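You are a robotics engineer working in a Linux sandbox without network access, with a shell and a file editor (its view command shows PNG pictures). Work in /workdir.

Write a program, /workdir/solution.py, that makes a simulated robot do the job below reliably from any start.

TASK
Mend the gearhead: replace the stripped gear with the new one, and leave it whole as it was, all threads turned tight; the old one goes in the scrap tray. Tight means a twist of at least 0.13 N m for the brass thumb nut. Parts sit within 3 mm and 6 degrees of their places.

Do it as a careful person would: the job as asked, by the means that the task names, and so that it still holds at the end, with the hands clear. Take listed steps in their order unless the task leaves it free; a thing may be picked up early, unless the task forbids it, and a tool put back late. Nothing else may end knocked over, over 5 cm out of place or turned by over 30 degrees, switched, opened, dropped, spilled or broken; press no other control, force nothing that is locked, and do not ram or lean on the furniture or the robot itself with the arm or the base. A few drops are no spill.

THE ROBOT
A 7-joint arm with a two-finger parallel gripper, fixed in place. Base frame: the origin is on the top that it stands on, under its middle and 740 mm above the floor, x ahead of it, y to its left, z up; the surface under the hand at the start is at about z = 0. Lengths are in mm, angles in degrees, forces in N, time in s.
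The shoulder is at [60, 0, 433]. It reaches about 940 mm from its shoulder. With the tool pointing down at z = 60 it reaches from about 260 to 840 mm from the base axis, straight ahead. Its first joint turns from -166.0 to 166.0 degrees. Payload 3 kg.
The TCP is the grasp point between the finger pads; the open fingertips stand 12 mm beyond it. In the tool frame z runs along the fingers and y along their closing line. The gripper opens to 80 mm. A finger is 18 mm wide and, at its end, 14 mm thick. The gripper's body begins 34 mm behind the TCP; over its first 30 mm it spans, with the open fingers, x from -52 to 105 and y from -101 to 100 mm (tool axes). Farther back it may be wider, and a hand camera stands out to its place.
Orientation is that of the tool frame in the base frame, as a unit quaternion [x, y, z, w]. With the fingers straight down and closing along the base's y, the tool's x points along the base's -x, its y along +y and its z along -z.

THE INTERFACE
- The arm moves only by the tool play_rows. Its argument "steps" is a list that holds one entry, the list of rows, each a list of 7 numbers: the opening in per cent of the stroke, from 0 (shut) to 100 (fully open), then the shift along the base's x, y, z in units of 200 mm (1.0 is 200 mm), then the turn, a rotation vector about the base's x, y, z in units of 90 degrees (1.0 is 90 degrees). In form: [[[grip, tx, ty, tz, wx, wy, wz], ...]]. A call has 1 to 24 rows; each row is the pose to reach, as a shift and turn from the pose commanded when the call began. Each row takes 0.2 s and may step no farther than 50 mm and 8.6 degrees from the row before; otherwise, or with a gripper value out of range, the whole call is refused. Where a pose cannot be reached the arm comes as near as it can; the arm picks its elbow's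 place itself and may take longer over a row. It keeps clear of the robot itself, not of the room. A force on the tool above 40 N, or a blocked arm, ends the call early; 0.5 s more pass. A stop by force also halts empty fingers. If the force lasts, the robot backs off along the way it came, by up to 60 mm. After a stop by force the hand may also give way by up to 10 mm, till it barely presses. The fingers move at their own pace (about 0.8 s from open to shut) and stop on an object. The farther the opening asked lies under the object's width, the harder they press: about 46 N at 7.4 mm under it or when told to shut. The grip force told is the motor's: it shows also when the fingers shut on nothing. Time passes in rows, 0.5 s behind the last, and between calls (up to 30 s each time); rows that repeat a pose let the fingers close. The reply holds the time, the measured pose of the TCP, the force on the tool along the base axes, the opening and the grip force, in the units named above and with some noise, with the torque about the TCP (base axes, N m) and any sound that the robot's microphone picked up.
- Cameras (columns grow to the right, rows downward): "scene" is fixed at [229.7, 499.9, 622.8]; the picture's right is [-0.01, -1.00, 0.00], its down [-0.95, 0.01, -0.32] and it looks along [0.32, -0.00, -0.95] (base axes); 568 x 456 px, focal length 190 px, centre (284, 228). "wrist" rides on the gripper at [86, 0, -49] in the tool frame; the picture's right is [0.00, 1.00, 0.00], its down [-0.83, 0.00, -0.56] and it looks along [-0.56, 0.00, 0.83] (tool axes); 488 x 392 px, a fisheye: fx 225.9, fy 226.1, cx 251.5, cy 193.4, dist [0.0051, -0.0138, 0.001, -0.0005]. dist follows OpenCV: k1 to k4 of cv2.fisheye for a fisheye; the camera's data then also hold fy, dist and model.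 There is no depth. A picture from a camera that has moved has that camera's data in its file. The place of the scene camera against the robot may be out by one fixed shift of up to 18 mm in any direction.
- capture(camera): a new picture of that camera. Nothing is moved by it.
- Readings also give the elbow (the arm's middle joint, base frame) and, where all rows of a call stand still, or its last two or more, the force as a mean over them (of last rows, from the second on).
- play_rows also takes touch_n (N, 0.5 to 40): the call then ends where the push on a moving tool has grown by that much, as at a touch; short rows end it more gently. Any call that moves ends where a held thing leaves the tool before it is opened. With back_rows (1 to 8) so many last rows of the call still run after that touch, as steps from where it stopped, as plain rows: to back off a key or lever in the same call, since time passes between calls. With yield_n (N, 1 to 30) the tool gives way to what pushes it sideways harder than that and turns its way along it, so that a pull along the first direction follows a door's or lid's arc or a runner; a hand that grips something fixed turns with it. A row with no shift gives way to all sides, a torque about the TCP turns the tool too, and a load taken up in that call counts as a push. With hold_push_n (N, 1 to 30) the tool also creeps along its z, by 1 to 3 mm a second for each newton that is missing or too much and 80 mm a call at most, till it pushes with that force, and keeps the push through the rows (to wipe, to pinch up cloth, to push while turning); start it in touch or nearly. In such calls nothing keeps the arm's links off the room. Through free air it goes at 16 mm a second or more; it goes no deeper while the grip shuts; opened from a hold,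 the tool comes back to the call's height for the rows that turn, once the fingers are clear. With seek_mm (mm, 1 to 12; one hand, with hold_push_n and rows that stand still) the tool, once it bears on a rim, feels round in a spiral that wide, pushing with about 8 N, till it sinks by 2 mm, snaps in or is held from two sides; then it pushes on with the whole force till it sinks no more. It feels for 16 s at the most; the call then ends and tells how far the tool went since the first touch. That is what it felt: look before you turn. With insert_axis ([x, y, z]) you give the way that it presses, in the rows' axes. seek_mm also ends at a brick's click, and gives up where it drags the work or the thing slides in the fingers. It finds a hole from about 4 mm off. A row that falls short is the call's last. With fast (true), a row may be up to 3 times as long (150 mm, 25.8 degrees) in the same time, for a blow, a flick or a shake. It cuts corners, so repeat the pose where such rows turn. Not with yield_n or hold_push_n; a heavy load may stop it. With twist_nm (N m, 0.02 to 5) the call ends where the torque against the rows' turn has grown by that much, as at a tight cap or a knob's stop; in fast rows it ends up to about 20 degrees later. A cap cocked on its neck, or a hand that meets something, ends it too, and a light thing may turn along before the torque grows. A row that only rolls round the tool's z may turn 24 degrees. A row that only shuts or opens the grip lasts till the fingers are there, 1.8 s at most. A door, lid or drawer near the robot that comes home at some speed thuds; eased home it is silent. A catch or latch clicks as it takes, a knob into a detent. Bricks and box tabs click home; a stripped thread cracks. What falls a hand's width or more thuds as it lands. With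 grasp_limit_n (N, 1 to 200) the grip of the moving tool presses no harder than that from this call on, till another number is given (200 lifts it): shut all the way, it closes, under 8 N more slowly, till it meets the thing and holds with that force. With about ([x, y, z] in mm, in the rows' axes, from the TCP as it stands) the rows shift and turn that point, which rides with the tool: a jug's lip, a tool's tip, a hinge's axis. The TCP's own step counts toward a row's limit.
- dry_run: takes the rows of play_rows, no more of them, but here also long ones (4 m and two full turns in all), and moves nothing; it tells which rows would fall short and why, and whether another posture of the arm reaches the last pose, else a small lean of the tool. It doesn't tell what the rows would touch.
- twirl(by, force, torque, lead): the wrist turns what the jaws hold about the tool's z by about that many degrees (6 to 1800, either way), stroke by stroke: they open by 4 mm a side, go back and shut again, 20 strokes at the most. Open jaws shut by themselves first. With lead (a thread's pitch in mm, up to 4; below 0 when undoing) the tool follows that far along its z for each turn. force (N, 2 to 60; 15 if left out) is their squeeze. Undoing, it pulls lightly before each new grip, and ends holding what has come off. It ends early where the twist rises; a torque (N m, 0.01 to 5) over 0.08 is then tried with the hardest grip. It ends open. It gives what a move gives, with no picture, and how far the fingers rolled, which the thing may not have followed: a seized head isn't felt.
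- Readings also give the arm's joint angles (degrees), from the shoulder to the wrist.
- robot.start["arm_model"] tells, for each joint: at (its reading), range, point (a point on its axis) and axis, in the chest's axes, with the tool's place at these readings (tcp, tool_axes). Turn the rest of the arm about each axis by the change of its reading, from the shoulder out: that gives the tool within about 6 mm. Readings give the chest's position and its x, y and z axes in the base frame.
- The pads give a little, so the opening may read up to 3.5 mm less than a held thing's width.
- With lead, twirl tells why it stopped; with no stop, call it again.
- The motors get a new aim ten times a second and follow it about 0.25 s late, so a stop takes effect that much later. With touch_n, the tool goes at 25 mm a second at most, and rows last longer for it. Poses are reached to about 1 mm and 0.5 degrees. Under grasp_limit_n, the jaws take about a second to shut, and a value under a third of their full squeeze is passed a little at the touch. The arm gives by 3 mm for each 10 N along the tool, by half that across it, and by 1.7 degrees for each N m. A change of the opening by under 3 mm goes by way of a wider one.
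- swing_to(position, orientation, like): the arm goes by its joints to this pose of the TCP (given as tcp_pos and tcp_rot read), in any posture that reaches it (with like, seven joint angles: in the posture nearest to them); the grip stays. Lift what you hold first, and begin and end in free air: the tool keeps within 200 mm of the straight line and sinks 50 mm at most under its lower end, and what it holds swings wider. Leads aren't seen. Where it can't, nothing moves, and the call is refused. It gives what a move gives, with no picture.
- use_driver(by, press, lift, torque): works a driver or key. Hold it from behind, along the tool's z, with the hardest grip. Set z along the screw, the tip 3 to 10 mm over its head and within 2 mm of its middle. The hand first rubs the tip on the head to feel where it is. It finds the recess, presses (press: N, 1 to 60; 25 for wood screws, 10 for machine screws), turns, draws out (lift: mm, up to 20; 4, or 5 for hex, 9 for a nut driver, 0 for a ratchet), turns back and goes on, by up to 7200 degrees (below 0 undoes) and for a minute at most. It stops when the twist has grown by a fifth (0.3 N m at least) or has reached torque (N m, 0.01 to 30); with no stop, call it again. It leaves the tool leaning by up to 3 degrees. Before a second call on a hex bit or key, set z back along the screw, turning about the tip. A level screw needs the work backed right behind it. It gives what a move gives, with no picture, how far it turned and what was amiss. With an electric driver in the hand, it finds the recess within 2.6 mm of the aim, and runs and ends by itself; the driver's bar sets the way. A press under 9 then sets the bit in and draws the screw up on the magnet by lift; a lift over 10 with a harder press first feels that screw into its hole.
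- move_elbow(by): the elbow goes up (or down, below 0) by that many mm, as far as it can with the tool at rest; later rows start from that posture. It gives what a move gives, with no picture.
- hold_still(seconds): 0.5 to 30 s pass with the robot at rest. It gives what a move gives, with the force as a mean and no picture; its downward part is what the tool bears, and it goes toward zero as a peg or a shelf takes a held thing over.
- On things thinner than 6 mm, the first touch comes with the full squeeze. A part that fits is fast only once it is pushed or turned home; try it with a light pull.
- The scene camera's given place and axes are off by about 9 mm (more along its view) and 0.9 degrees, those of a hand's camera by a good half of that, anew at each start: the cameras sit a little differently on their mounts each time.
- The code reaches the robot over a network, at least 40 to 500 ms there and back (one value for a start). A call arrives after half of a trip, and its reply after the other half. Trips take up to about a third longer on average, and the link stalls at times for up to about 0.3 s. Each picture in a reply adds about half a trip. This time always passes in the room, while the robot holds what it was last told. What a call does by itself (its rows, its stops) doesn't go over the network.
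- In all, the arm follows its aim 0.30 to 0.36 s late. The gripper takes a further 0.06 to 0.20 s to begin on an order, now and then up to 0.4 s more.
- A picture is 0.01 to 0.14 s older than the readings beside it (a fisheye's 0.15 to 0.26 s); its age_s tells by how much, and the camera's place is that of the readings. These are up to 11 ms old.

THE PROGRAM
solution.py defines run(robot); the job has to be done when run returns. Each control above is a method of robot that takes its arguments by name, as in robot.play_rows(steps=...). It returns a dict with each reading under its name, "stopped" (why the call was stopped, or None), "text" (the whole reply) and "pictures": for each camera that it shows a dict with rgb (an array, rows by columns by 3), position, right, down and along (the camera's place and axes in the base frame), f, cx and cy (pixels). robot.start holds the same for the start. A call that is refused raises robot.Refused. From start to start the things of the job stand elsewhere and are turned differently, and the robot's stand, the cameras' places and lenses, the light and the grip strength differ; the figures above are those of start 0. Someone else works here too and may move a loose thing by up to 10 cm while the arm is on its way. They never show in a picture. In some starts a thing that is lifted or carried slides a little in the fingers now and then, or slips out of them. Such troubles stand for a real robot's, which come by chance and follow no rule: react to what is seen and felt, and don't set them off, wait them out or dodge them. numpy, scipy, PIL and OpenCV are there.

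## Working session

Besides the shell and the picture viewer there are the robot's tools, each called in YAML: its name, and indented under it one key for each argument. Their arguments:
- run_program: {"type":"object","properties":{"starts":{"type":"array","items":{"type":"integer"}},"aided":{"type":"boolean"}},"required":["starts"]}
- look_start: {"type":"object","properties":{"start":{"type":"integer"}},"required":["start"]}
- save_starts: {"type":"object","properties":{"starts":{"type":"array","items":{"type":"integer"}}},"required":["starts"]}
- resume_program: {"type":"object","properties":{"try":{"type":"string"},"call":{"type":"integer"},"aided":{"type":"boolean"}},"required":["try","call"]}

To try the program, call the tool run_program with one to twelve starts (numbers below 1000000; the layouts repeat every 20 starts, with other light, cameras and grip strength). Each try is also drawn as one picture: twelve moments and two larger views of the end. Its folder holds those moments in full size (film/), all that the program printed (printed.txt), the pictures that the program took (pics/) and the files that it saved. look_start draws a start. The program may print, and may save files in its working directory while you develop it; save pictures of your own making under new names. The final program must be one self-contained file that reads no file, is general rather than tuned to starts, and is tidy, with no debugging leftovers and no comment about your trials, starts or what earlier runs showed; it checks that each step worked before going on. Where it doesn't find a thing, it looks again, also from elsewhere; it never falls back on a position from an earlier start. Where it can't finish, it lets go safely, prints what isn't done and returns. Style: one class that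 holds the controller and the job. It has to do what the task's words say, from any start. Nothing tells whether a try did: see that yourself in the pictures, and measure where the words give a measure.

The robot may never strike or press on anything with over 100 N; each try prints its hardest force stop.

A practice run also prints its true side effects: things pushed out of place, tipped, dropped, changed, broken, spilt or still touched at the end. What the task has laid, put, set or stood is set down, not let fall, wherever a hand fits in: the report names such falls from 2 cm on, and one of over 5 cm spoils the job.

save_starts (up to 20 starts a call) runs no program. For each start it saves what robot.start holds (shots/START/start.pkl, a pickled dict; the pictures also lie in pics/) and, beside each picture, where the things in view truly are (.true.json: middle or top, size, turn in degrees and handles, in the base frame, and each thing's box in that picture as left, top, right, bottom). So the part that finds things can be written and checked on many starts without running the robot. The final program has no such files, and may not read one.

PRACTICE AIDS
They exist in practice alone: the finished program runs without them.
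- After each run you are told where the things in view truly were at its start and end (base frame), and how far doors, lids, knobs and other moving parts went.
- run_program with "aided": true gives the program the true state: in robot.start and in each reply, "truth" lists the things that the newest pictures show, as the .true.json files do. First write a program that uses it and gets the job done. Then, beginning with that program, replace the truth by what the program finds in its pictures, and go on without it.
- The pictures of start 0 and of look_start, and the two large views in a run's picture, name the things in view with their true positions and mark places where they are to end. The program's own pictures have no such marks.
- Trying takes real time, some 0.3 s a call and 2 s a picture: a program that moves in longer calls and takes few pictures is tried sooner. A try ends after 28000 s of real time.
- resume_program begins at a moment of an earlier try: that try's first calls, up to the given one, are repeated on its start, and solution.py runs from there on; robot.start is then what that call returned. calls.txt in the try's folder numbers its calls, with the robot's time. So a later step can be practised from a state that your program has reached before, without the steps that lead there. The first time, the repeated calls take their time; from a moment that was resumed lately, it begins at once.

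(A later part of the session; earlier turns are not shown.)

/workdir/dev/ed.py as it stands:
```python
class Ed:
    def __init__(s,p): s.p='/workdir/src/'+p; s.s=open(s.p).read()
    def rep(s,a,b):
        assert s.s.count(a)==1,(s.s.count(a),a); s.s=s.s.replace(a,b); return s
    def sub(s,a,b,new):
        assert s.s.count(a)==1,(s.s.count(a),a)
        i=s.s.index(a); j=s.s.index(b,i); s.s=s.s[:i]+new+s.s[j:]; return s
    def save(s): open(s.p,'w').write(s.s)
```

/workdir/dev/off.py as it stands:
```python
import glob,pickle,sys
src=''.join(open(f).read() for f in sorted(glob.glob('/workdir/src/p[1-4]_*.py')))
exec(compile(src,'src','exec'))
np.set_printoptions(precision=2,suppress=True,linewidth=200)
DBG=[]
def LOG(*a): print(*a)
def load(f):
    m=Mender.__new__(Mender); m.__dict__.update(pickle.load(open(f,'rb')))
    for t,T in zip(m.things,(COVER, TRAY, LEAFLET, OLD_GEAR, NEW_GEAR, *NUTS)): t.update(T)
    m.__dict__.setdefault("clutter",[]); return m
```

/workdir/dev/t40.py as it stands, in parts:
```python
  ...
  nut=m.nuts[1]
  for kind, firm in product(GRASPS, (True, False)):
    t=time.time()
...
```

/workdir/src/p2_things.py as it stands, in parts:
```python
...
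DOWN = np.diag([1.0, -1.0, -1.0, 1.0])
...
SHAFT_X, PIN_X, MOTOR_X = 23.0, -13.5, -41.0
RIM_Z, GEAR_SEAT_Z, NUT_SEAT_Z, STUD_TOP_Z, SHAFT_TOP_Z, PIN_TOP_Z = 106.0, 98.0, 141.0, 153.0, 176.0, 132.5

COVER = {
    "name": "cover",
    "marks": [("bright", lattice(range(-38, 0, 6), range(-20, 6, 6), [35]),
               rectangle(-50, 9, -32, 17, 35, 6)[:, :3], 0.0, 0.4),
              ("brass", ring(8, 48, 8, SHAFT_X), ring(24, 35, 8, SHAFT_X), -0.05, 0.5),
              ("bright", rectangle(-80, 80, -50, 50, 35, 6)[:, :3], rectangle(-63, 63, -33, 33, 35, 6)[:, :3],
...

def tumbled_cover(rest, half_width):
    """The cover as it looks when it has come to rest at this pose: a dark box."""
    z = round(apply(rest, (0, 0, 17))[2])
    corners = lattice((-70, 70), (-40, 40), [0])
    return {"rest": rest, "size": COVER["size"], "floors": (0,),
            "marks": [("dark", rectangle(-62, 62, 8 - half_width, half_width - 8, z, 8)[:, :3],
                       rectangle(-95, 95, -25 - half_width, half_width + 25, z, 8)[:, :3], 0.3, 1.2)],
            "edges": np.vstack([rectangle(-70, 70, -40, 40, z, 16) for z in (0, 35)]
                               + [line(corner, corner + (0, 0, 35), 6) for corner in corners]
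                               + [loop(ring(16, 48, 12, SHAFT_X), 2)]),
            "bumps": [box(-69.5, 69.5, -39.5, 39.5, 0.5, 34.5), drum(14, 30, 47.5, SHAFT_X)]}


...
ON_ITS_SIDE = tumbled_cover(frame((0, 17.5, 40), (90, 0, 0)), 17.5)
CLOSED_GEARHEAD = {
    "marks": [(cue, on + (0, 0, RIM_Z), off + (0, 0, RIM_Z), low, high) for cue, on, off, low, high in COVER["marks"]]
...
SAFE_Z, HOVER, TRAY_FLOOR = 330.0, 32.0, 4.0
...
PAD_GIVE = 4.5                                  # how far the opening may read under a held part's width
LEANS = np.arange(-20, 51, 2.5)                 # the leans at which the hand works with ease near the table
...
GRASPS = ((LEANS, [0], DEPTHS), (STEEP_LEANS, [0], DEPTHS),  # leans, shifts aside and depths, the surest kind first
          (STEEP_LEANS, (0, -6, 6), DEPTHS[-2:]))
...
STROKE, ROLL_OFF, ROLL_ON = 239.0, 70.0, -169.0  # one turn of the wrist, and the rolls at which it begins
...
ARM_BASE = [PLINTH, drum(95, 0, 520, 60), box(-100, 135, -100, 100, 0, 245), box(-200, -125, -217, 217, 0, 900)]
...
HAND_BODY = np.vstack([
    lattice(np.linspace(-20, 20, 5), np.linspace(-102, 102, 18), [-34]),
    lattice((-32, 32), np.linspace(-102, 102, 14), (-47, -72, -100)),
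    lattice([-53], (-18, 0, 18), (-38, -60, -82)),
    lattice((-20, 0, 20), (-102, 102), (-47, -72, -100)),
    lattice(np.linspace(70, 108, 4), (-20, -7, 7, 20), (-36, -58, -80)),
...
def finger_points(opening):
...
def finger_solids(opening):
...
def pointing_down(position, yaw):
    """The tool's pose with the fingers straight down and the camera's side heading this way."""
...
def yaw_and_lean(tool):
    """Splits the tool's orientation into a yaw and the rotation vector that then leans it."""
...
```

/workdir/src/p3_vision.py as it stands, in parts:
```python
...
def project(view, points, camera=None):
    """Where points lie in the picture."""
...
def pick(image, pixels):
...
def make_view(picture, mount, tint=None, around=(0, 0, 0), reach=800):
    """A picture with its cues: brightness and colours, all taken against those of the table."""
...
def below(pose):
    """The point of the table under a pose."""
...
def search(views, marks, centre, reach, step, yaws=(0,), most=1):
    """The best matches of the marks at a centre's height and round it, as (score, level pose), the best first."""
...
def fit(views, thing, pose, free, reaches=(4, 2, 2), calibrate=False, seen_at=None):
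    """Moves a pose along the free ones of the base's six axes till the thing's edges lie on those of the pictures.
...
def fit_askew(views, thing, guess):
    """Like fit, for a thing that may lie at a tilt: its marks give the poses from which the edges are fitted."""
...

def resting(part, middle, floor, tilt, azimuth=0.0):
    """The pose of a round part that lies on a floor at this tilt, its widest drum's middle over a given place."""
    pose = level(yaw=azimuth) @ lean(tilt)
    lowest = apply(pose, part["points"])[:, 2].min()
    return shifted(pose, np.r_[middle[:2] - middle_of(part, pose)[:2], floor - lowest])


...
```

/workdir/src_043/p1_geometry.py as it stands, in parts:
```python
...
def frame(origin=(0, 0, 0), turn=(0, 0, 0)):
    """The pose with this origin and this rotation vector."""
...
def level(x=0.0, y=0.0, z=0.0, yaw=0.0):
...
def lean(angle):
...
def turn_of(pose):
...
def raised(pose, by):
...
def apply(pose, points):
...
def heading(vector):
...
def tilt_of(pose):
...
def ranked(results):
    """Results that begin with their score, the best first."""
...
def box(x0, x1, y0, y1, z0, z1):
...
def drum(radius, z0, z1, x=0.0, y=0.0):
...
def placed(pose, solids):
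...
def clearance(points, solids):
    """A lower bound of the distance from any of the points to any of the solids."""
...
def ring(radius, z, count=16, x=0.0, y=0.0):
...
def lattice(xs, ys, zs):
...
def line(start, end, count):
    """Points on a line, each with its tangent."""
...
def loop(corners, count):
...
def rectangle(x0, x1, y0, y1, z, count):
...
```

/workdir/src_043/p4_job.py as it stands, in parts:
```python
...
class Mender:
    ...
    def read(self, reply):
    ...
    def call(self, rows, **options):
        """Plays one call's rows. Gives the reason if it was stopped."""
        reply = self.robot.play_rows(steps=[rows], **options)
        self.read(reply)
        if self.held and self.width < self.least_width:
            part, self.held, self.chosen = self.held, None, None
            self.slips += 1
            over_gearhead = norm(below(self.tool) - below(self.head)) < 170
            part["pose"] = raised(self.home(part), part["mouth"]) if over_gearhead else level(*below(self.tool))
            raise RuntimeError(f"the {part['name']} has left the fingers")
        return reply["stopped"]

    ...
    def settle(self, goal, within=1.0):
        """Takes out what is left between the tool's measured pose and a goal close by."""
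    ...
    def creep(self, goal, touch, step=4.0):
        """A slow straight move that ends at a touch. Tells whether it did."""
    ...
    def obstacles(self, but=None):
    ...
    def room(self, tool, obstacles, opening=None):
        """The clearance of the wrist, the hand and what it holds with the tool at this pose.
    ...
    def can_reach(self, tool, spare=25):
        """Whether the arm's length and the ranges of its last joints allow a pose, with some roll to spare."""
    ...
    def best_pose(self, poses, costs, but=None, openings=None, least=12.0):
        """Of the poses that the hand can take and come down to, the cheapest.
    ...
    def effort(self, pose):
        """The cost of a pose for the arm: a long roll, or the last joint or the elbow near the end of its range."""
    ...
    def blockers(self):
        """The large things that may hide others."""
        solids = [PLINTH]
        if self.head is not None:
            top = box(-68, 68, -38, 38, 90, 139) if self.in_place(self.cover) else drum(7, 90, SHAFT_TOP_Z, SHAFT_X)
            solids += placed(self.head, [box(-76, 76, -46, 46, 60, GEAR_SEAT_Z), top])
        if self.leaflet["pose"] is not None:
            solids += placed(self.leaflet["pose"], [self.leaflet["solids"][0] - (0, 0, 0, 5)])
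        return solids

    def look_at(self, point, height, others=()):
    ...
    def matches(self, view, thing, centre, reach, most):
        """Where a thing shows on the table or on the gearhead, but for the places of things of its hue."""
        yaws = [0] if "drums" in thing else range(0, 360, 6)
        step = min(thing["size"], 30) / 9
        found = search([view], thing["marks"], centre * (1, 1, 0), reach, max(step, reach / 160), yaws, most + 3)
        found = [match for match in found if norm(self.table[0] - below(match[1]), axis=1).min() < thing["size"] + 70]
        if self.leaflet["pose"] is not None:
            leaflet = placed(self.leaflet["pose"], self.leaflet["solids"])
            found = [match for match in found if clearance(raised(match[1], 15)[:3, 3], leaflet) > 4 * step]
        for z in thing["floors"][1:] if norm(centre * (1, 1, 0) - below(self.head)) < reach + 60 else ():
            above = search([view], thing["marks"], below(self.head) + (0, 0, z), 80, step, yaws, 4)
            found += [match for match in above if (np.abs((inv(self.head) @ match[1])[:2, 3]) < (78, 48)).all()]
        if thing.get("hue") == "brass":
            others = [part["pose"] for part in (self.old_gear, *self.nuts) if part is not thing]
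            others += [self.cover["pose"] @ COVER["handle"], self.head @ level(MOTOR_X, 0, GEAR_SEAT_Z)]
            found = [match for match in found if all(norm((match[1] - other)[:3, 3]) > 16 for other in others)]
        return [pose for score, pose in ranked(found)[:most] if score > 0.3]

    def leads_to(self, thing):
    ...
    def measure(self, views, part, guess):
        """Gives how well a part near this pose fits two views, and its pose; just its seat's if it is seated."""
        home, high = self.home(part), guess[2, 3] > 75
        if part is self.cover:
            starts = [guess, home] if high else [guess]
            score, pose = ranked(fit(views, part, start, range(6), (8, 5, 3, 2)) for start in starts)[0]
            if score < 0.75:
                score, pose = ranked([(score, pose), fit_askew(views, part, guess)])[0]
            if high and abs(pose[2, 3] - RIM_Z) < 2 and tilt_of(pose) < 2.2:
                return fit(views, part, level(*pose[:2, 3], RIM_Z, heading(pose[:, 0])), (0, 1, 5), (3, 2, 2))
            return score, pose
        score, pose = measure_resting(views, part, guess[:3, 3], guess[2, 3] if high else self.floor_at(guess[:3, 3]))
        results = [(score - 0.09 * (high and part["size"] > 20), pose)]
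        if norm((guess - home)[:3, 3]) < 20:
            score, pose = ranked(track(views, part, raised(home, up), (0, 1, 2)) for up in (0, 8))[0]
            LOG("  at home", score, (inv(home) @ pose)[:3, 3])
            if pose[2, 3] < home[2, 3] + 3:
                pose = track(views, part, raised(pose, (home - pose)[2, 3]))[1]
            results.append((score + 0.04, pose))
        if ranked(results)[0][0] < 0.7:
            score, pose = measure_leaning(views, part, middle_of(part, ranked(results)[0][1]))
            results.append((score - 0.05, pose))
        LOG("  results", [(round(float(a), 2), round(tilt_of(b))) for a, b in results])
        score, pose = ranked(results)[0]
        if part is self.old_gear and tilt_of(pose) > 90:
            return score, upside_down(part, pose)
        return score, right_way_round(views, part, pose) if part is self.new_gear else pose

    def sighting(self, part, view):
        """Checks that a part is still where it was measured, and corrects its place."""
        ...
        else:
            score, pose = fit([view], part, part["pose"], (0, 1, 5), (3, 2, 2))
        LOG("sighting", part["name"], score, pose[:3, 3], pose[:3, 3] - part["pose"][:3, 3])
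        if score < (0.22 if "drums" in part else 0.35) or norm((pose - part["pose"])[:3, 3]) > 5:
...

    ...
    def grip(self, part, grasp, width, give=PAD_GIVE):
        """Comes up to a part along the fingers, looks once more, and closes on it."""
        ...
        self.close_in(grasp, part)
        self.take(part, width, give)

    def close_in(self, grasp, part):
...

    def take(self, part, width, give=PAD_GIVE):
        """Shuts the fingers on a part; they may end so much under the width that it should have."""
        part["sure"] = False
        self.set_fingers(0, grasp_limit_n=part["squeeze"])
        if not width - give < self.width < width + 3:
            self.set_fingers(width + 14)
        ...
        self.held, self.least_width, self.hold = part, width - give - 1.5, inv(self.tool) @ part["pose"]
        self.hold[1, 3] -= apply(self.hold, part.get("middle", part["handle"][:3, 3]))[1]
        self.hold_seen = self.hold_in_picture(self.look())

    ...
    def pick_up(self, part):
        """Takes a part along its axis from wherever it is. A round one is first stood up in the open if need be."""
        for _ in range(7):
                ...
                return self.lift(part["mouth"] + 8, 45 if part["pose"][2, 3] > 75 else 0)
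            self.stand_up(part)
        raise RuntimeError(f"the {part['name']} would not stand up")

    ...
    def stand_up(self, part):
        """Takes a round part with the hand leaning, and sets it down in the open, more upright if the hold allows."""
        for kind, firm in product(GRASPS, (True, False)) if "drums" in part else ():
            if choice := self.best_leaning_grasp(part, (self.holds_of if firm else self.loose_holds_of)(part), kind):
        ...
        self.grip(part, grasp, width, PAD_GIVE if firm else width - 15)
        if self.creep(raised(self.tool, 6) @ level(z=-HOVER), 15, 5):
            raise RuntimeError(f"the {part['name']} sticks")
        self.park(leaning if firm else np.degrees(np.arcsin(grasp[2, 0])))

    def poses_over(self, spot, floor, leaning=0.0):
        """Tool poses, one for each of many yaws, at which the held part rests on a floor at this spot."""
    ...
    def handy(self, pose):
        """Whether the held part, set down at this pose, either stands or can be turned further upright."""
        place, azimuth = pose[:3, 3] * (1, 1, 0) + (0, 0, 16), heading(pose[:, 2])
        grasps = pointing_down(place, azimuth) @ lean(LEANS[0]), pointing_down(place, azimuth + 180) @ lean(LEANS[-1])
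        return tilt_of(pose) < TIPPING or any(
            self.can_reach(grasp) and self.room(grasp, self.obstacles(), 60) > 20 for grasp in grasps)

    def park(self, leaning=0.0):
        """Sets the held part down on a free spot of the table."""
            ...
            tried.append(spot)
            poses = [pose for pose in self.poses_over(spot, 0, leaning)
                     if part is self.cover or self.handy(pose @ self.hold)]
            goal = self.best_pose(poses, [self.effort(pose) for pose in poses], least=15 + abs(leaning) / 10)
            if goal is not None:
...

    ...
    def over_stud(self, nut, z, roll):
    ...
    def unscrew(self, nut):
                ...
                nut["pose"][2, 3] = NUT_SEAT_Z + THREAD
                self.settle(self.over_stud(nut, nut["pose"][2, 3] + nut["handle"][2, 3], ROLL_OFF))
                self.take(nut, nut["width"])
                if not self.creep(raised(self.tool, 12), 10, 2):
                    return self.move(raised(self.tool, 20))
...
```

```bash
cd /workdir && cat > /tmp/e.py <<'E'
import sys; sys.path.insert(0,'dev')
from ed import Ed
e=Ed('p2_things.py')
e.sub('''

def tumbled_cover(rest''','CLOSED_GEARHEAD = {','''TUMBLED_COVER = {
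    "edges": np.vstack([rectangle(-70, 70, -40, 40, z, 16) for z in (0, 35)]
                       + [line(corner, corner + (0, 0, 35), 6) for corner in lattice((-70, 70), (-40, 40), [0])]
                       + [rectangle(-42, 2, -24, 8, 35, 6), loop(ring(16, 48, 12, SHAFT_X), 2)]),
    "bumps": [box(-69.5, 69.5, -39.5, 39.5, 0.5, 34.5), drum(14, 30, 47.5, SHAFT_X)],
    "rests": [frame((-3, 0, 46.2)) @ lean(-9.6) @ DOWN] + [frame((0, 17.5 * y, 40), (90 * y, 0, 0)) for y in (-1, 1)],
}
DARK_BOXES = [{"marks": [("dark", rectangle(-62, 62, 8 - y, y - 8, z, 8)[:, :3],  # the cover on its back and its side
                          rectangle(-95, 95, -25 - y, y + 25, z, 8)[:, :3], 0.5, 1.2)],
               "size": COVER["size"], "floors": (0,)} for y, z in ((40, 29), (17.5, 40))]
''')
e.rep('''SHAFT_TOP_Z, PIN_TOP_Z = 106.0, 98.0, 141.0, 153.0, 176.0, 132.5
''','''SHAFT_TOP_Z, PIN_TOP_Z = 106.0, 98.0, 141.0, 153.0, 176.0, 132.5
WALL = 2.5
''')
e.save()
Ed('p3_vision.py').rep('''def resting(part, middle''','''def fit_tumbled(views, guess):
    """The fits of a cover that lies near this place on its back or on a long side, either way round."""
    fits = [fit(views, TUMBLED_COVER, guess @ level(yaw=yaw) @ rest, range(6), (24, 16, 10, 6, 3, 2))
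            for rest in TUMBLED_COVER["rests"] for yaw in (0, 180)]
    return [(score, pose) for score, pose in fits if abs(apply(pose, TUMBLED_COVER["edges"][:, :3])[:, 2].min()) < 4]


def resting(part, middle''').save()
e=Ed('p4_job.py')
e.rep('''        if self.leaflet["pose"] is not None:
            leaflet = placed(self.leaflet["pose"], self.leaflet["solids"])
            found = [match for match in found if clearance(raised(match[1], 15)[:3, 3], leaflet) > 4 * step]
''','''        leaflet = [] if self.leaflet["pose"] is None else placed(self.leaflet["pose"], self.leaflet["solids"])
        found = [match for match in found if clearance(raised(match[1], 15)[:3, 3], ARM_BASE + leaflet) > 4 * step]
''')
e.rep('''        return [pose for score, pose in ranked(found)[:most] if score > 0.3]
''','''        tumbled = [self.matches(view, looks, centre, reach, 1) for looks in DARK_BOXES if thing is self.cover]
        return sum(tumbled, [pose for score, pose in ranked(found)[:most] if score > 0.3])
''')
e.rep('''                score, pose = ranked([(score, pose), fit_askew(views, part, guess)])[0]
''','''                tumbled = [(share + 0.05 * (norm(turn_of(each @ inv(part["pose"]))) < 45), each)
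                           for share, each in ([] if high else fit_tumbled(views, guess))]
                LOG("  tumbled", [(round(a, 2), round(tilt_of(b)), round(heading(b[:, 0]))) for a, b in tumbled])
                score, pose = ranked([(score, pose), fit_askew(views, part, guess), *tumbled])[0]
''')
e.rep('''            score, pose = fit([view], part, part["pose"], (0, 1, 5), (3, 2, 2))
''','''            looks = part if tilt_of(part["pose"]) < 60 else TUMBLED_COVER
            score, pose = fit([view], looks, part["pose"], (0, 1, 5), (3, 2, 2))
''')
e.rep('        self.take(part, width, give)\n','        self.take(part, grasp, width, give)\n')
e.rep('''    def take(self, part, width, give=PAD_GIVE):
        """Shuts the fingers on a part; they may end so much under the width that it should have."""''','''    def take(self, part, grasp, width, give=PAD_GIVE):
        """Shuts the fingers on a part, which centres it; they may end so much under the width that it should have."""''')
e.rep('''        if not width - give < self.width < width + 3:''','''        if not width - give < self.width < width + 3:''')
e.rep('''        self.hold[1, 3] -= apply(self.hold, part.get("middle", part["handle"][:3, 3]))[1]
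''','''        self.hold[1, 3] -= (inv(self.tool) @ grasp)[1, 3]
''')
e.rep('''                self.settle(self.over_stud(nut, nut["pose"][2, 3] + nut["handle"][2, 3], ROLL_OFF))
                self.take(nut, nut["width"])
''','''                grasp = self.over_stud(nut, nut["pose"][2, 3] + nut["handle"][2, 3], ROLL_OFF)
                self.settle(grasp)
                self.take(nut, grasp, nut["width"])
''')
e.rep('''        """Takes a part along its axis from wherever it is. A round one is first stood up in the open if need be."""''','''        """Takes a part along its axis from wherever it is; it is first stood up in the open if need be."""''')
e.rep('''            self.stand_up(part)
''','''            (self.turn_over if part is self.cover else self.stand_up)(part)
''')
e.rep('''product(GRASPS, (True, False)) if "drums" in part else ():''','''product(GRASPS, (True, False)):''')
e.rep('''        if self.creep(raised(self.tool, 6) @ level(z=-HOVER), 15, 5):
            raise RuntimeError(f"the {part['name']} sticks")
        self.park(leaning if firm else np.degrees(np.arcsin(grasp[2, 0])))
''','''        self.draw_out()
        self.park(leaning if firm else np.degrees(np.arcsin(grasp[2, 0])))

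    def turning_grasps(self, pose):
        """Leaning grasps of the cover at this pose: (the tool's pose, the width, the lean to set it down with).

        By an end wall it goes from its back onto a long side, and by its boss from there onto its rim.
        """
        if tilt_of(pose) > 135:
            return [(pose @ level(end * (70 - WALL / 2), 0, 6, yaw) @ lean(leaning), WALL, leaning + 90)
                    for end, yaw, leaning in product((-1, 1), (90, 270), (-35, -30, -25))]
        return [(pose @ level(SHAFT_X, 0, 43, yaw) @ DOWN @ lean(leaning) @ level(4 * np.sign(leaning), 0, -9.5),
                 COVER["width"], leaning) for yaw, leaning in product(range(0, 360, 15), (-30, -25, -20, 20, 30))]

    def turn_over(self, cover):
        """Takes the cover with the hand leaning, and sets it down in the open, upright or a quarter turn nearer."""
        grasps, widths, leans = zip(*self.turning_grasps(cover["pose"]))
        costs = [self.effort(grasp) + 3 * abs(leaning) for grasp, leaning in zip(grasps, leans)]
        best = self.best_pose(grasps, costs, cover, np.add(widths, 14), 2)
        if best is None:
            raise RuntimeError("the cover lies where the hand cannot take it")
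        index = [grasp is best for grasp in grasps].index(True)
        LOG("turn_over", yaw_and_lean(best), widths[index], leans[index], self.room(best, self.obstacles(cover), widths[index] + 14))
        self.grip(cover, best, widths[index])
        self.draw_out()
        self.park(leans[index])

    def draw_out(self):
        if self.creep(raised(self.tool, 6) @ level(z=-HOVER), 15, 5):
            raise RuntimeError(f"the {self.held['name']} sticks")
''')
e.rep('''        grasps = pointing_down(place, azimuth) @ lean(LEANS[0]), pointing_down(place, azimuth + 180) @ lean(LEANS[-1])
''','''        grasps = pointing_down(place, azimuth) @ lean(LEANS[0]), pointing_down(place, azimuth + 180) @ lean(LEANS[-1])
        if self.held is self.cover:
            grasps = [grasp for grasp, _, _ in self.turning_grasps(pose)]
''')
e.rep('''            poses = [pose for pose in self.poses_over(spot, 0, leaning)
                     if part is self.cover or self.handy(pose @ self.hold)]
''','''            poses = [pose for pose in self.poses_over(spot, 0, leaning) if self.handy(pose @ self.hold)]
''')
e.save()
E
python3 /tmp/e.py; cat > dev/t44.py <<'E'
exec(open('dev/off.py').read())
m=load('runs/042_start258/state_173.pkl')
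c=m.cover
P=level(417.4,-164.4,0,173)@frame((3,0,0))@TUMBLED_COVER['rests'][0]
c['pose']=P; print(P)
walls=[box(-70,70,-40,-37.5,0,35),box(-70,70,37.5,40,0,35),box(-70,-67.5,-40,40,0,35),box(67.5,70,-40,40,0,35),box(-70,70,-40,40,32,35),drum(16,33,48,23)]
def show(P):
  for g,w,l in m.turning_grasps(P):
    r=m.room(g,m.obstacles(c),w+14)
    if r>0:
        own=clearance(apply(g,HAND_BODY),placed(P,walls)), clearance(apply(g,finger_points(w+14)),placed(P,walls))
        h=inv(g)@P
        print(g[:3,3],np.round(yaw_and_lean(g)[0]),round(tilt_of(g@DOWN)),w,l,round(r,1),m.can_reach(g),np.round(own,1),'->',round(tilt_of(DOWN@lean(l)@h),1), (DOWN@lean(l)@h)[2,:3])
show(P); print()
show(level(450,-100,0,90)@TUMBLED_COVER['rests'][1])
E
python3 dev/t44.py
```

```text
[[  -0.98    0.12   -0.17  417.4 ]
 [   0.12    0.99    0.02 -164.4 ]
 [   0.17    0.     -0.99   46.2 ]
 [   0.      0.      0.      1.  ]]
[ 483.69 -172.54   28.82] 86.0 31 2.5 60 4.9 True [13.4  7. ] -> 90.0 [ 0.  1. -0.]
[ 483.69 -172.54   28.82] 85.0 27 2.5 65 43.2 True [16.4  7. ] -> 90.0 [0. 1. 0.]
[ 349.12 -156.02   51.75] 86.0 36 2.5 55 72.1 True [10.4  7. ] -> 90.0 [0. 1. 0.]
[ 349.12 -156.02   51.75] 86.0 31 2.5 60 86.1 True [13.4  7. ] -> 90.0 [ 0.  1. -0.]
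[ 349.12 -156.02   51.75] 85.0 27 2.5 65 81.2 True [16.4  7. ] -> 90.0 [0. 1. 0.]
[ 349.12 -156.02   51.75] -100.0 36 2.5 55 10.8 True [10.4  7. ] -> 90.0 [-0. -1. -0.]
[ 349.12 -156.02   51.75] -100.0 31 2.5 60 18.5 True [13.4  7. ] -> 90.0 [-0. -1. -0.]
[ 349.12 -156.02   51.75] -99.0 27 2.5 65 17.6 True [16.4  7. ] -> 90.0 [-0. -1.  0.]

[414.27 -77.33  41.24] -9.0 61 32.0 -30 17.2 False [24.7  3.1] -> 0.0 [-0. -0.  1.]
[414.27 -77.    41.29] -0.0 60 32.0 -30 12.4 False [24.7  3.1] -> 0.0 [ 0. -0.  1.]
[414.2  -77.    40.39] -0.0 65 32.0 -25 2.6 False [27.7  3.4] -> 0.0 [ 0. -0.  1.]
[414.27 -76.67  41.24] 9.0 61 32.0 -30 5.3 False [24.7  3.1] -> 0.0 [-0.  0.  1.]
```

```bash
cd /workdir && sed -i 's/level(end \* (70 - WALL \/ 2), 0, 6, yaw)/level(end * (70 - WALL \/ 2), 0, 10, yaw)/' src/p4_job.py && cat runs/04[0-2]_*/trace.txt | grep -o "stopped.*" | sed 's/row [0-9]*/row N/' | cut -c1-100 | sort | uniq -c | sort -rn | head; grep -n "^\[17[0-9] " runs/042_start258/log.txt | cut -c1-150; grep STEP runs/042_start258/log.txt | head -12; sed -n 172,174p runs/042_start258/calls.txt
```

```text
    285 stopped in row N: the force on the tool changed by as much as was asked; the commanded pos 
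    254 stopped in row N': "the force on the tool changed by as much as was asked; the commanded pose now li
    153 stopped in row N: the force on the tool changed by as much as was asked; the commanded po 
     74 stopped in row N: it sank and bears again, or is held from two sides; the commanded pose i 
     63 stopped in row N: the torque grew by the amount asked; the commanded pose is now the measu 
     30 stopped in row N': 'the torque grew by the amount asked; the commanded pose is now the measured one'
     27 stopped in row N': 'it sank and bears again, or is held from two sides; the commanded pose is now th
     11 stopped in row N: the held thing left the tool; the commanded pose is now the measured on heard: thu
     10 stopped in row N': 'the held thing left the tool; the commanded pose is now the measured one'}
      5 stopped in row N: the held thing left the tool; the commanded pose is now the measured one 
44:[171 395s p41] TROUBLE the cover has left the fingers
45:[173 400s p41] STEP put the cover back
46:[177 404s p43] locate cover 0.369 [ 488.5  -320.18  101.03] 10.832
47:[179 407s p44] locate cover 0.364 [ 486.18 -319.02  100.75] 2.552
[0 0s p-1] STEP find the gearhead
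[12 26s p5] STEP take off the first thumb nut
[40 120s p8] STEP take off the second thumb nut
[68 212s p11] STEP take off the cover
[84 242s p14] STEP put the stripped gear in the scrap tray
[111 288s p22] STEP fit the new gear
[137 334s p29] STEP put the cover back
[151 360s p33] STEP put the cover back
[173 400s p41] STEP put the cover back
[200 442s p54] STEP put the cover back
[339 657s p120] STEP put the cover back
[447 820s p171] STEP put the cover back
172 397.1 s play_rows
173 399.7 s play_rows
174 401.4 s play_rows
```

```bash
cd /workdir && cat > /tmp/e.py <<'E'
import sys; sys.path.insert(0,'dev')
from ed import Ed
Ed('p4_job.py').rep('''        if self.held and self.width < self.least_width:''','''        if self.held and (self.width < self.least_width or "left the tool" in str(reply["stopped"])):''').save()
E
python3 /tmp/e.py; python3 dev/mkres.py runs/042_start258 173 6 1
```

```text
(no output)
```

resume_program:
  try: "042_start258"
  call: 173
  aided: true

```text
start 258: the program ran to its end; ended at 752 s after 205 calls; force stops 0; side effects: none; picture: runs/044_start258/film.png
truly, at the start (base frame, mm): steel output gear middle [456.0, -320.0, 134.0], turned 180.0 degrees; new gear middle [249.0, -213.0, 17.0], turned -8.0 degrees; gearhead cover middle [480.0, -320.0, 130.0], turned 180.0 degrees; brass thumb nut middle [536.0, -347.0, 153.0], turned 180.0 degrees; brass thumb nut middle [424.0, -293.0, 153.0], turned 180.0 degrees; scrap tray top [730.0, -360.0, 4.0], turned 180.0 degrees; dirty worm wheel middle [160.0, -220.0, 14.0], turned -167.0 degrees; gearhead case middle [480.0, -320.0, 83.0], turned 180.0 degrees; leaflet middle [425.0, -571.0, 133.0], turned -176.0 degrees
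truly, at the end (base frame, mm): steel output gear middle [456.0, -320.0, 134.0], turned 180.0 degrees; gearhead cover middle [479.0, -320.0, 130.0], turned 180.0 degrees; brass thumb nut middle [631.0, -230.0, 12.0], turned 169.0 degrees; brass thumb nut middle [315.0, -292.0, 12.0], turned -68.0 degrees; stripped gear middle [709.0, -359.0, 21.0], turned -165.0 degrees; scrap tray top [730.0, -360.0, 4.0], turned 180.0 degrees; gearhead case middle [480.0, -320.0, 83.0], turned 180.0 degrees; leaflet middle [425.0, -571.0, 133.0], turned -176.0 degrees; scrap tray middle [730.0, -360.0, 20.0], turned 180.0 degrees; mounting block middle [620.0, -140.0, 10.0], turned -167.0 degrees
Not done: tighten the first thumb nut; tighten the second thumb nut
sim 752 s, real 567 s, cpu 81
```

```bash
cd /workdir; cut -c1-190 runs/044_start258/log.txt | grep -v "TRUE in hand" | head -90
```

```text
[0 0s p-1] STEP put the cover back
[4 405s p1]   tumbled []
[4 405s p1] locate cover 0.353 [ 484.64 -319.7   102.06] 1.131 TRUE [413.0, -164.0, 22.0] 171 173.000
[6 408s p2]   tumbled []
[6 408s p2] locate cover 0.370 [ 487.34 -319.77  103.27] 7.611 TRUE [413.0, -164.0, 22.0] 171 173.000
[8 411s p3]   tumbled [(np.float64(0.42), 86, -7)]
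[8 411s p3] locate cover 0.425 [ 411.16 -206.92   49.33] 85.560 TRUE [413.0, -164.0, 22.0] 171 173.000
[10 414s p4]   tumbled []
[10 414s p4] locate cover 0.380 [ 422.48 -183.99   36.07] 10.448 TRUE [413.0, -164.0, 22.0] 171 173.000
[16 426s p7]   tumbled []
[16 426s p7] locate cover 0.311 [ 736.62 -344.42   -0.23] 11.465 TRUE [413.0, -164.0, 22.0] 171 173.000
[18 429s p8]   tumbled [(np.float64(0.23), 165, 119)]
[18 429s p8] locate cover 0.225 [ 659.49 -265.72   52.32] 164.631 TRUE [413.0, -164.0, 22.0] 171 173.000
[20 434s p9]   tumbled [(np.float64(0.26), 171, -22)]
[20 434s p9] locate cover 0.263 [ 592.16 -326.33   48.44] 170.991 TRUE [413.0, -164.0, 22.0] 171 173.000
[24 441s p11]   tumbled []
[24 441s p11] locate cover 0.408 [ 480.19 -323.72  105.19] 3.446 TRUE [413.0, -164.0, 22.0] 171 173.000
[26 444s p12]   tumbled []
[26 444s p12] locate cover 0.375 [ 482.16 -327.66  109.12] 1.921 TRUE [413.0, -164.0, 22.0] 171 173.000
[30 450s p14]   tumbled []
[30 450s p14] locate cover 0.338 [ 483.66 -325.21   93.45] 9.143 TRUE [413.0, -164.0, 22.0] 171 173.000
[32 453s p15]   tumbled []
[32 453s p15] locate cover 0.400 [ 484.81 -320.13  100.37] 6.612 TRUE [413.0, -164.0, 22.0] 171 173.000
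[34 456s p16]   tumbled []
[34 456s p16] locate cover 0.455 [ 416.76 -164.59   21.26] 23.898 TRUE [413.0, -164.0, 22.0] 171 173.000
[36 460s p17]   tumbled []
[36 460s p17] locate cover 0.383 [ 427.09 -187.94   66.77] 32.395 TRUE [413.0, -164.0, 22.0] 171 173.000
[40 468s p19]   tumbled []
[40 468s p19] locate cover 0.178 [ 323.87 -323.33   36.96] 55.224 TRUE [413.0, -164.0, 22.0] 171 173.000
[42 472s p20]   tumbled [(np.float64(0.82), 171, 173), (np.float64(0.21), 82, 167)]
[42 472s p20] locate cover 0.819 [ 416.95 -164.3    45.64] 171.158 TRUE [413.0, -164.0, 22.0] 171 173.000
[42 472s p20] turn_over (np.float64(85.6198695421047), array([-34.14,  12.06,   0.  ])) 2.500 55 43.475
[47 484s p21] sighting cover 0.709 [ 416.9  -165.65   45.64] [-0.05 -1.36  0.  ]
[53 493s p22] untwist skipped -43.800 0.000 81.882
[55 499s p23] park [464.95 -95.76   0.  ] 0 0
[57 503s p23] set_down -2.812
[59 506s p23] untwist skipped 41.600 0.000 66.111
[65 517s p25]   tumbled [(np.float64(0.25), 169, -108), (np.float64(0.15), 94, -113)]
[65 517s p25] locate cover 0.270 [ 594.31 -202.08    2.18] 42.224 TRUE [473.0, -81.0, 40.0] 90 150.000
[67 521s p26]   tumbled []
[67 521s p26] locate cover 0.218 [ 466.64 -118.79   19.39] 60.755 TRUE [473.0, -81.0, 40.0] 90 150.000
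[73 532s p29]   tumbled [(np.float64(0.48), 170, -180), (np.float64(0.26), 105, -173), (np.float64(0.22), 80, 8), (np.float64(0.28), 81, -174)]
[73 532s p29] locate cover 0.477 [ 735.72 -343.99   47.33] 169.548 TRUE [473.0, -81.0, 40.0] 90 150.000
[75 537s p30]   tumbled [(np.float64(0.1), 171, -152), (np.float64(0.11), 172, 29)]
[75 537s p30] locate cover 0.181 [ 809.51 -381.21    2.04] 19.560 TRUE [473.0, -81.0, 40.0] 90 150.000
[77 540s p31]   tumbled [(np.float64(0.25), 177, -23), (np.float64(0.25), 92, 142), (np.float64(0.26), 86, -31), (np.float64(0.35), 91, 147), (np.float64(0.25), 91, -37)]
[77 540s p31] locate cover 0.350 [ 586.9  -350.38   48.65] 90.799 TRUE [473.0, -81.0, 40.0] 90 150.000
[81 547s p33]   tumbled []
[81 547s p33] locate cover 0.352 [ 484.86 -320.1   106.82] 5.458 TRUE [473.0, -81.0, 40.0] 90 150.000
[83 549s p34]   tumbled []
[83 549s p34] locate cover 0.406 [ 484.32 -320.8   103.84] 7.987 TRUE [473.0, -81.0, 40.0] 90 150.000
[87 554s p36]   tumbled []
[87 554s p36] locate cover 0.374 [ 482.46 -317.98  101.13] 10.333 TRUE [473.0, -81.0, 40.0] 90 150.000
[89 557s p37]   tumbled []
[89 557s p37] locate cover 0.438 [ 480.27 -316.86  101.74] 8.724 TRUE [473.0, -81.0, 40.0] 90 150.000
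[91 561s p38]   tumbled [(np.float64(0.26), 160, 17), (np.float64(0.22), 169, -161), (np.float64(0.24), 84, 13), (np.float64(0.24), 96, -166), (np.float64(0.3), 96, 15)]
[91 561s p38] locate cover 0.305 [ 332.29 -339.98   55.56] 95.608 TRUE [473.0, -81.0, 40.0] 90 150.000
[95 569s p40]   tumbled []
[95 569s p40] locate cover 0.264 [ 604.53 -196.44    4.37] 9.969 TRUE [473.0, -81.0, 40.0] 90 150.000
[97 573s p41]   tumbled []
[97 573s p41] locate cover 0.212 [ 331.22 -248.08   -2.97] 55.536 TRUE [473.0, -81.0, 40.0] 90 150.000
[99 577s p42]   tumbled [(np.float64(0.45), 163, 3), (np.float64(0.43), 89, 178), (np.float64(0.42), 89, -2)]
[99 577s p42] locate cover 0.447 [ 460.07 -282.2    48.38] 162.779 TRUE [473.0, -81.0, 40.0] 90 150.000
[105 589s p45]   tumbled []
[105 589s p45] locate cover 0.400 [ 476.44 -321.69  109.23] 1.148 TRUE [473.0, -81.0, 40.0] 90 150.000
[107 591s p46]   tumbled []
[107 591s p46] locate cover 0.404 [ 482.52 -323.56  110.37] 8.878 TRUE [473.0, -81.0, 40.0] 90 150.000
[111 597s p48]   tumbled []
[111 597s p48] locate cover 0.397 [ 482.86 -316.22  106.66] 7.529 TRUE [473.0, -81.0, 40.0] 90 150.000
[113 599s p49]   tumbled []
[113 599s p49] locate cover 0.395 [ 477.15 -321.32  113.78] 9.329 TRUE [473.0, -81.0, 40.0] 90 150.000
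[117 606s p51]   tumbled []
[117 606s p51] locate cover 0.383 [ 488.27 -329.74  111.27] 18.720 TRUE [473.0, -81.0, 40.0] 90 150.000
[119 609s p52]   tumbled [(np.float64(0.3), 174, 103), (np.float64(0.2), 171, -75), (np.float64(0.26), 93, 102), (np.float64(0.3), 93, -76), (np.float64(0.33), 91, 106), (np.float64(0.22), 8
[119 609s p52] locate cover 0.334 [ 614.9  -236.93   41.42] 91.201 TRUE [473.0, -81.0, 40.0] 90 150.000
[121 613s p53]   tumbled [(np.float64(0.31), 173, 2), (np.float64(0.27), 165, -178)]
[121 613s p53] locate cover 0.314 [ 480.16 -279.57   45.87] 172.812 TRUE [473.0, -81.0, 40.0] 90 150.000
[123 616s p54]   tumbled []
[123 616s p54] locate cover 0.262 [ 485.53 -283.5    11.82] 14.531 TRUE [473.0, -81.0, 40.0] 90 150.000
[127 622s p56]   tumbled []
[127 622s p56] locate cover 0.235 [ 626.04 -191.47   -8.3 ] 16.779 TRUE [473.0, -81.0, 40.0] 90 150.000
[129 626s p57]   tumbled []
[129 626s p57] locate cover 0.179 [ 337.88 -270.94  -27.85] 28.572 TRUE [473.0, -81.0, 40.0] 90 150.000
[131 629s p58]   tumbled [(np.float64(0.3), 162, -4), (np.float64(0.48), 77, -178), (np.float64(0.31), 102, -8), (np.float64(0.47), 77, 2)]
[131 629s p58] locate cover 0.478 [ 469.51 -248.41   45.36] 76.730 TRUE [473.0, -81.0, 40.0] 90 150.000
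[137 641s p61]   tumbled [(np.float64(0.51), 169, -180), (np.float64(0.58), 174, -1), (np.float64(0.3), 86, 6), (np.float64(0.37), 84, -175)]
[137 641s p61] locate cover 0.579 [ 725.91 -344.74   44.77] 173.698 TRUE [473.0, -81.0, 40.0] 90 150.000
[139 645s p62]   tumbled [(np.float64(0.06), 172, -168)]
[139 645s p62] locate cover 0.144 [ 816.32 -379.68    0.17] 28.073 TRUE [473.0, -81.0, 40.0] 90 150.000
[141 648s p63]   tumbled [(np.float64(0.2), 88, -100)]
```

```bash
cd /workdir && grep -v "  tumbled" runs/044_start258/log.txt | awk -F'[][ ]' '$2>141' | cut -c1-170; grep "TRUE in hand" runs/044_start258/log.txt | head -12; grep "^\[1[6-9][0-9].*tumbled" runs/044_start258/log.txt | tail -2 | sed 's/np.float64//g'; python3 - <<'E'
import pickle,cv2,numpy as np
P=pickle.load(open('runs/044_start258/log.pkl','rb'))
print(len(P))
ks=[0,3,21,22,23,24,26,27,28,len(P)-7,len(P)-6,len(P)-5]
ims=[cv2.putText(np.ascontiguousarray((P[k]['pic']['rgb']*1.3).clip(0,255).astype(np.uint8)[...,::-1]),str(k),(5,25),0,.8,(0,255,255),2) for k in ks]
cv2.imwrite('z.png',np.vstack([np.hstack(ims[i:i+4]) for i in (0,4,8)]))
E
```

```text
[146 656s p65] locate cover 0.505 [ 482.01 -313.75  100.95] 7.929 TRUE [473.0, -81.0, 40.0] 90 150.000
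[148 659s p66] locate cover 0.177 [ 596.12 -278.22   15.13] 53.975 TRUE [473.0, -81.0, 40.0] 90 150.000
[152 665s p68] locate cover 0.429 [ 476.47 -319.83  109.97] 11.048 TRUE [473.0, -81.0, 40.0] 90 150.000
[154 668s p69] locate cover 0.519 [ 483.05 -315.93   88.98] 10.320 TRUE [473.0, -81.0, 40.0] 90 150.000
[158 674s p71] locate cover 0.211 [ 612.21 -251.15   -1.82] 20.007 TRUE [473.0, -81.0, 40.0] 90 150.000
[160 678s p72] locate cover 0.951 [ 460.85 -101.89   39.67] 90.010 TRUE [473.0, -81.0, 40.0] 90 150.000
[160 678s p72] turn_over (np.float64(-120.60670068172183), array([-56.18,  32.72,   0.  ])) 32.000 -25 29.071
[163 685s p73] sighting cover 0.855 [ 460.12 -102.34   39.67] [-0.73 -0.45  0.  ]
[170 695s p74]   TRUE in hand cover [ 10.8 -23.3  24.9] 90
[171 699s p74]   TRUE in hand cover [ 10.9 -23.7  24.9] 0
[172 699s p75] park [ 449.95 -140.76    0.  ] 0 227
[174 704s p75] set_down -1.018
[181 714s p77] locate cover 0.927 [ 449.88 -142.09    0.31] 0.370 TRUE [450.0, -141.0, 24.0] 0 121.000
[183 716s p78] sighting cover 0.896 [ 449.57 -142.28    0.31] [-0.31 -0.18  0.  ]
[189 725s p79]   TRUE in hand cover [ -0.1 -23.7  26. ] 0
[191 729s p80] slide cover [ 0.54  0.32 -0.31] [-0.32 -0.46  0.02]
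[198 742s p80] seat 1.380 [-0.2  0.3 -0.3]
[204 750s p82] locate cover 0.925 [ 479.48 -320.84  106.  ] 0.000 TRUE [479.0, -320.0, 130.0] 0 180.000
[53 493s p22]   TRUE in hand cover [ 9.7 67.7  9. ] 171
[54 499s p22]   TRUE in hand cover [10.  67.9  9.8] 90
[170 695s p74]   TRUE in hand cover [ 10.8 -23.3  24.9] 90
[171 699s p74]   TRUE in hand cover [ 10.9 -23.7  24.9] 0
[189 725s p79]   TRUE in hand cover [ -0.1 -23.7  26. ] 0
[160 678s p72]   tumbled [((0.76), 90, 150), ((0.86), 90, -30), ((0.95), 90, 150), ((0.75), 90, -30)]
83
```

View /workdir/z.png

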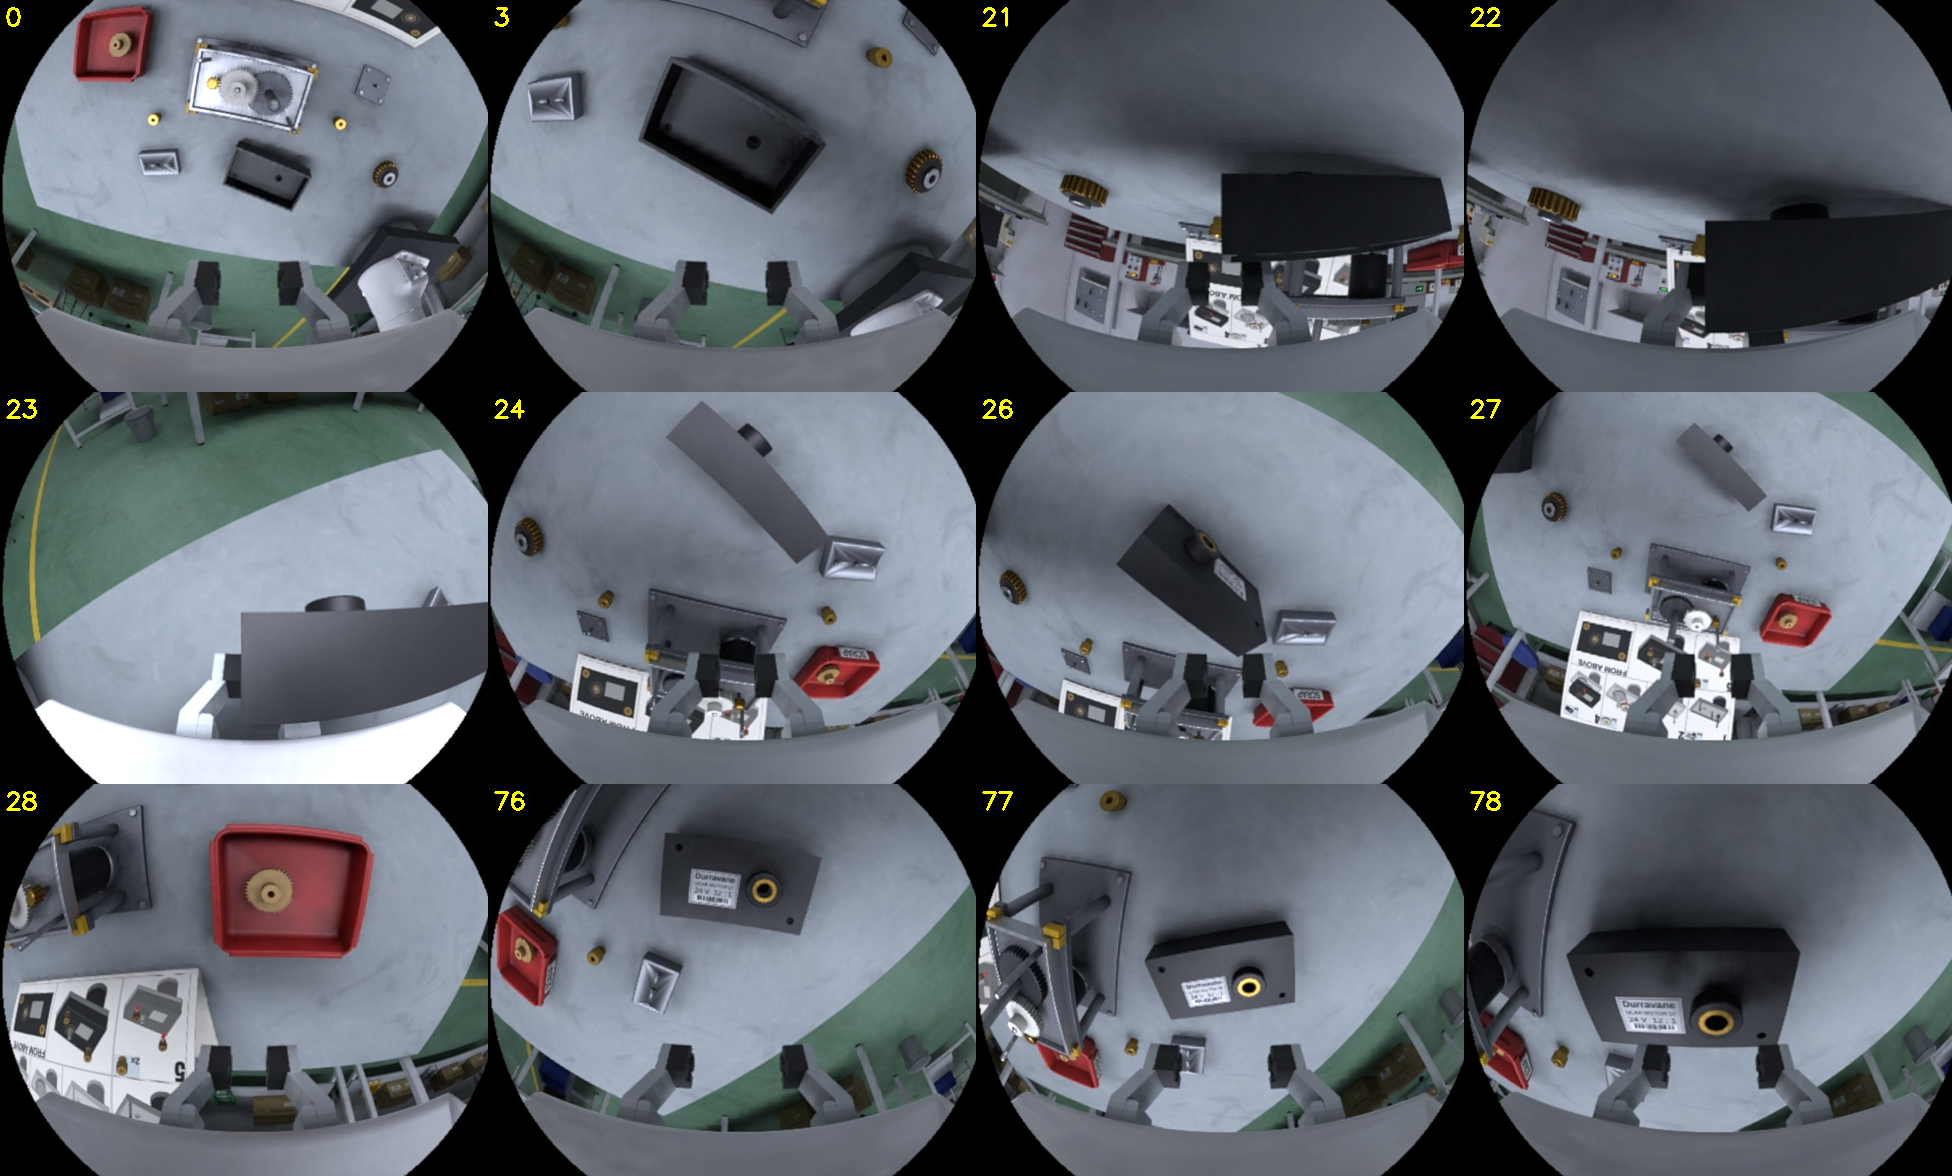

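```bash
cd /workdir && cat > dev/t45.py <<'E'
exec(open('dev/off.py').read())
P=pickle.load(open('runs/044_start258/log.pkl','rb'))
m=load('runs/042_start258/state_173.pkl')
def V(e):
    v=make_view(e['pic'],e['mount'],e['tint'],below(e['tool']),250)
    v.update(fingers=placed(e['tool'], finger_solids(e['width'])), blockers=m.blockers()); return v
T=level(460.85,-101.89,0,150)
c=np.array([473,-81,80.])
pts=c+apply(level(yaw=150),lattice((-55,0,55),[0],[0]))
for k in (24,26,27,32,35,39,43,44,60,64,67,71,72):
    v=V(P[k]); px=project(v,pts)
    rgb=np.log(cv2.GaussianBlur(np.asarray(v['rgb'],np.float32),(0,0),.7)+4); y=(rgb[...,0]+rgb[...,1])/2-rgb[...,2]-v['tint'][0]; r=rgb[...,0]-rgb[...,1]-v['tint'][1]
    print(k,pick(v['open'],px),pick(v['bright'],px),pick(np.float32(y),px),pick(np.float32(r),px),pick(v['bare'],px),[ (round(s,2),p[:2,3].round()) for s,p in search([v],DARK_BOXES[1]['marks'],c*(1,1,0),60,3.3,range(0,180,6))])
E
python3 dev/t45.py
```

```text
24 [1. 1. 1.] [-0.53 -0.4  -0.28] [0.01 0.02 0.02] [0.03 0.03 0.03] [0.   0.66 0.87] [(0.42, array([ 486., -107.]))]
26 [1. 1. 1.] [-1.07 -1.29 -1.16] [-0.01 -0.02 -0.  ] [0.03 0.01 0.02] [0. 0. 0.] [(0.54, array([480., -94.]))]
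27 [1. 1. 1.] [-0.47 -0.4  -0.37] [0.02 0.02 0.02] [0.04 0.03 0.03] [0.12 0.64 0.81] [(0.48, array([ 476., -104.]))]
32 [1. 0. 0.] [-0.54 -0.65  0.  ] [0.01 0.02 0.  ] [0.03 0.03 0.  ] [0. 0. 0.] [(0.25, array([493., -81.]))]
35 [1. 1. 1.] [-0.55 -0.59 -0.61] [0.02 0.02 0.03] [0.03 0.03 0.04] [0. 0. 0.] [(0.64, array([473., -64.]))]
39 [1. 0. 0.] [-0.24  0.    0.  ] [0.03 0.   0.  ] [0.03 0.   0.  ] [0.88 0.   0.  ] [(0.42, array([ 506., -130.]))]
43 [1. 1. 1.] [-0.65 -0.59 -0.57] [0.02 0.03 0.02] [0.03 0.03 0.04] [0. 0. 0.] [(0.71, array([463., -91.]))]
44 [1. 0. 0.] [-0.5  0.   0. ] [0.02 0.   0.  ] [0.04 0.   0.  ] [0.01 0.   0.  ] [(0.46, array([532., -91.]))]
60 [0. 0. 0.] [0. 0. 0.] [0. 0. 0.] [0. 0. 0.] [0. 0. 0.] [(0.0, array([ 414., -140.]))]
64 [1. 1. 1.] [-0.6  -0.66 -0.74] [0.02 0.02 0.02] [0.06 0.03 0.04] [0. 0. 0.] [(0.71, array([460., -81.]))]
67 [1. 1. 1.] [-0.51 -0.6  -0.68] [0.03 0.03 0.03] [0.03 0.02 0.03] [0. 0. 0.] [(0.71, array([460., -84.]))]
71 [1. 1. 0.] [-0.53 -0.55  0.  ] [0.02 0.01 0.  ] [0.02 0.03 0.  ] [0. 0. 0.] [(0.62, array([483., -55.]))]
72 [0. 1. 1.] [-0.21 -0.4  -0.55] [0.02 0.02 0.01] [0.01 0.03 0.03] [0.98 0.55 0.  ] [(0.32, array([499., -81.]))]
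```

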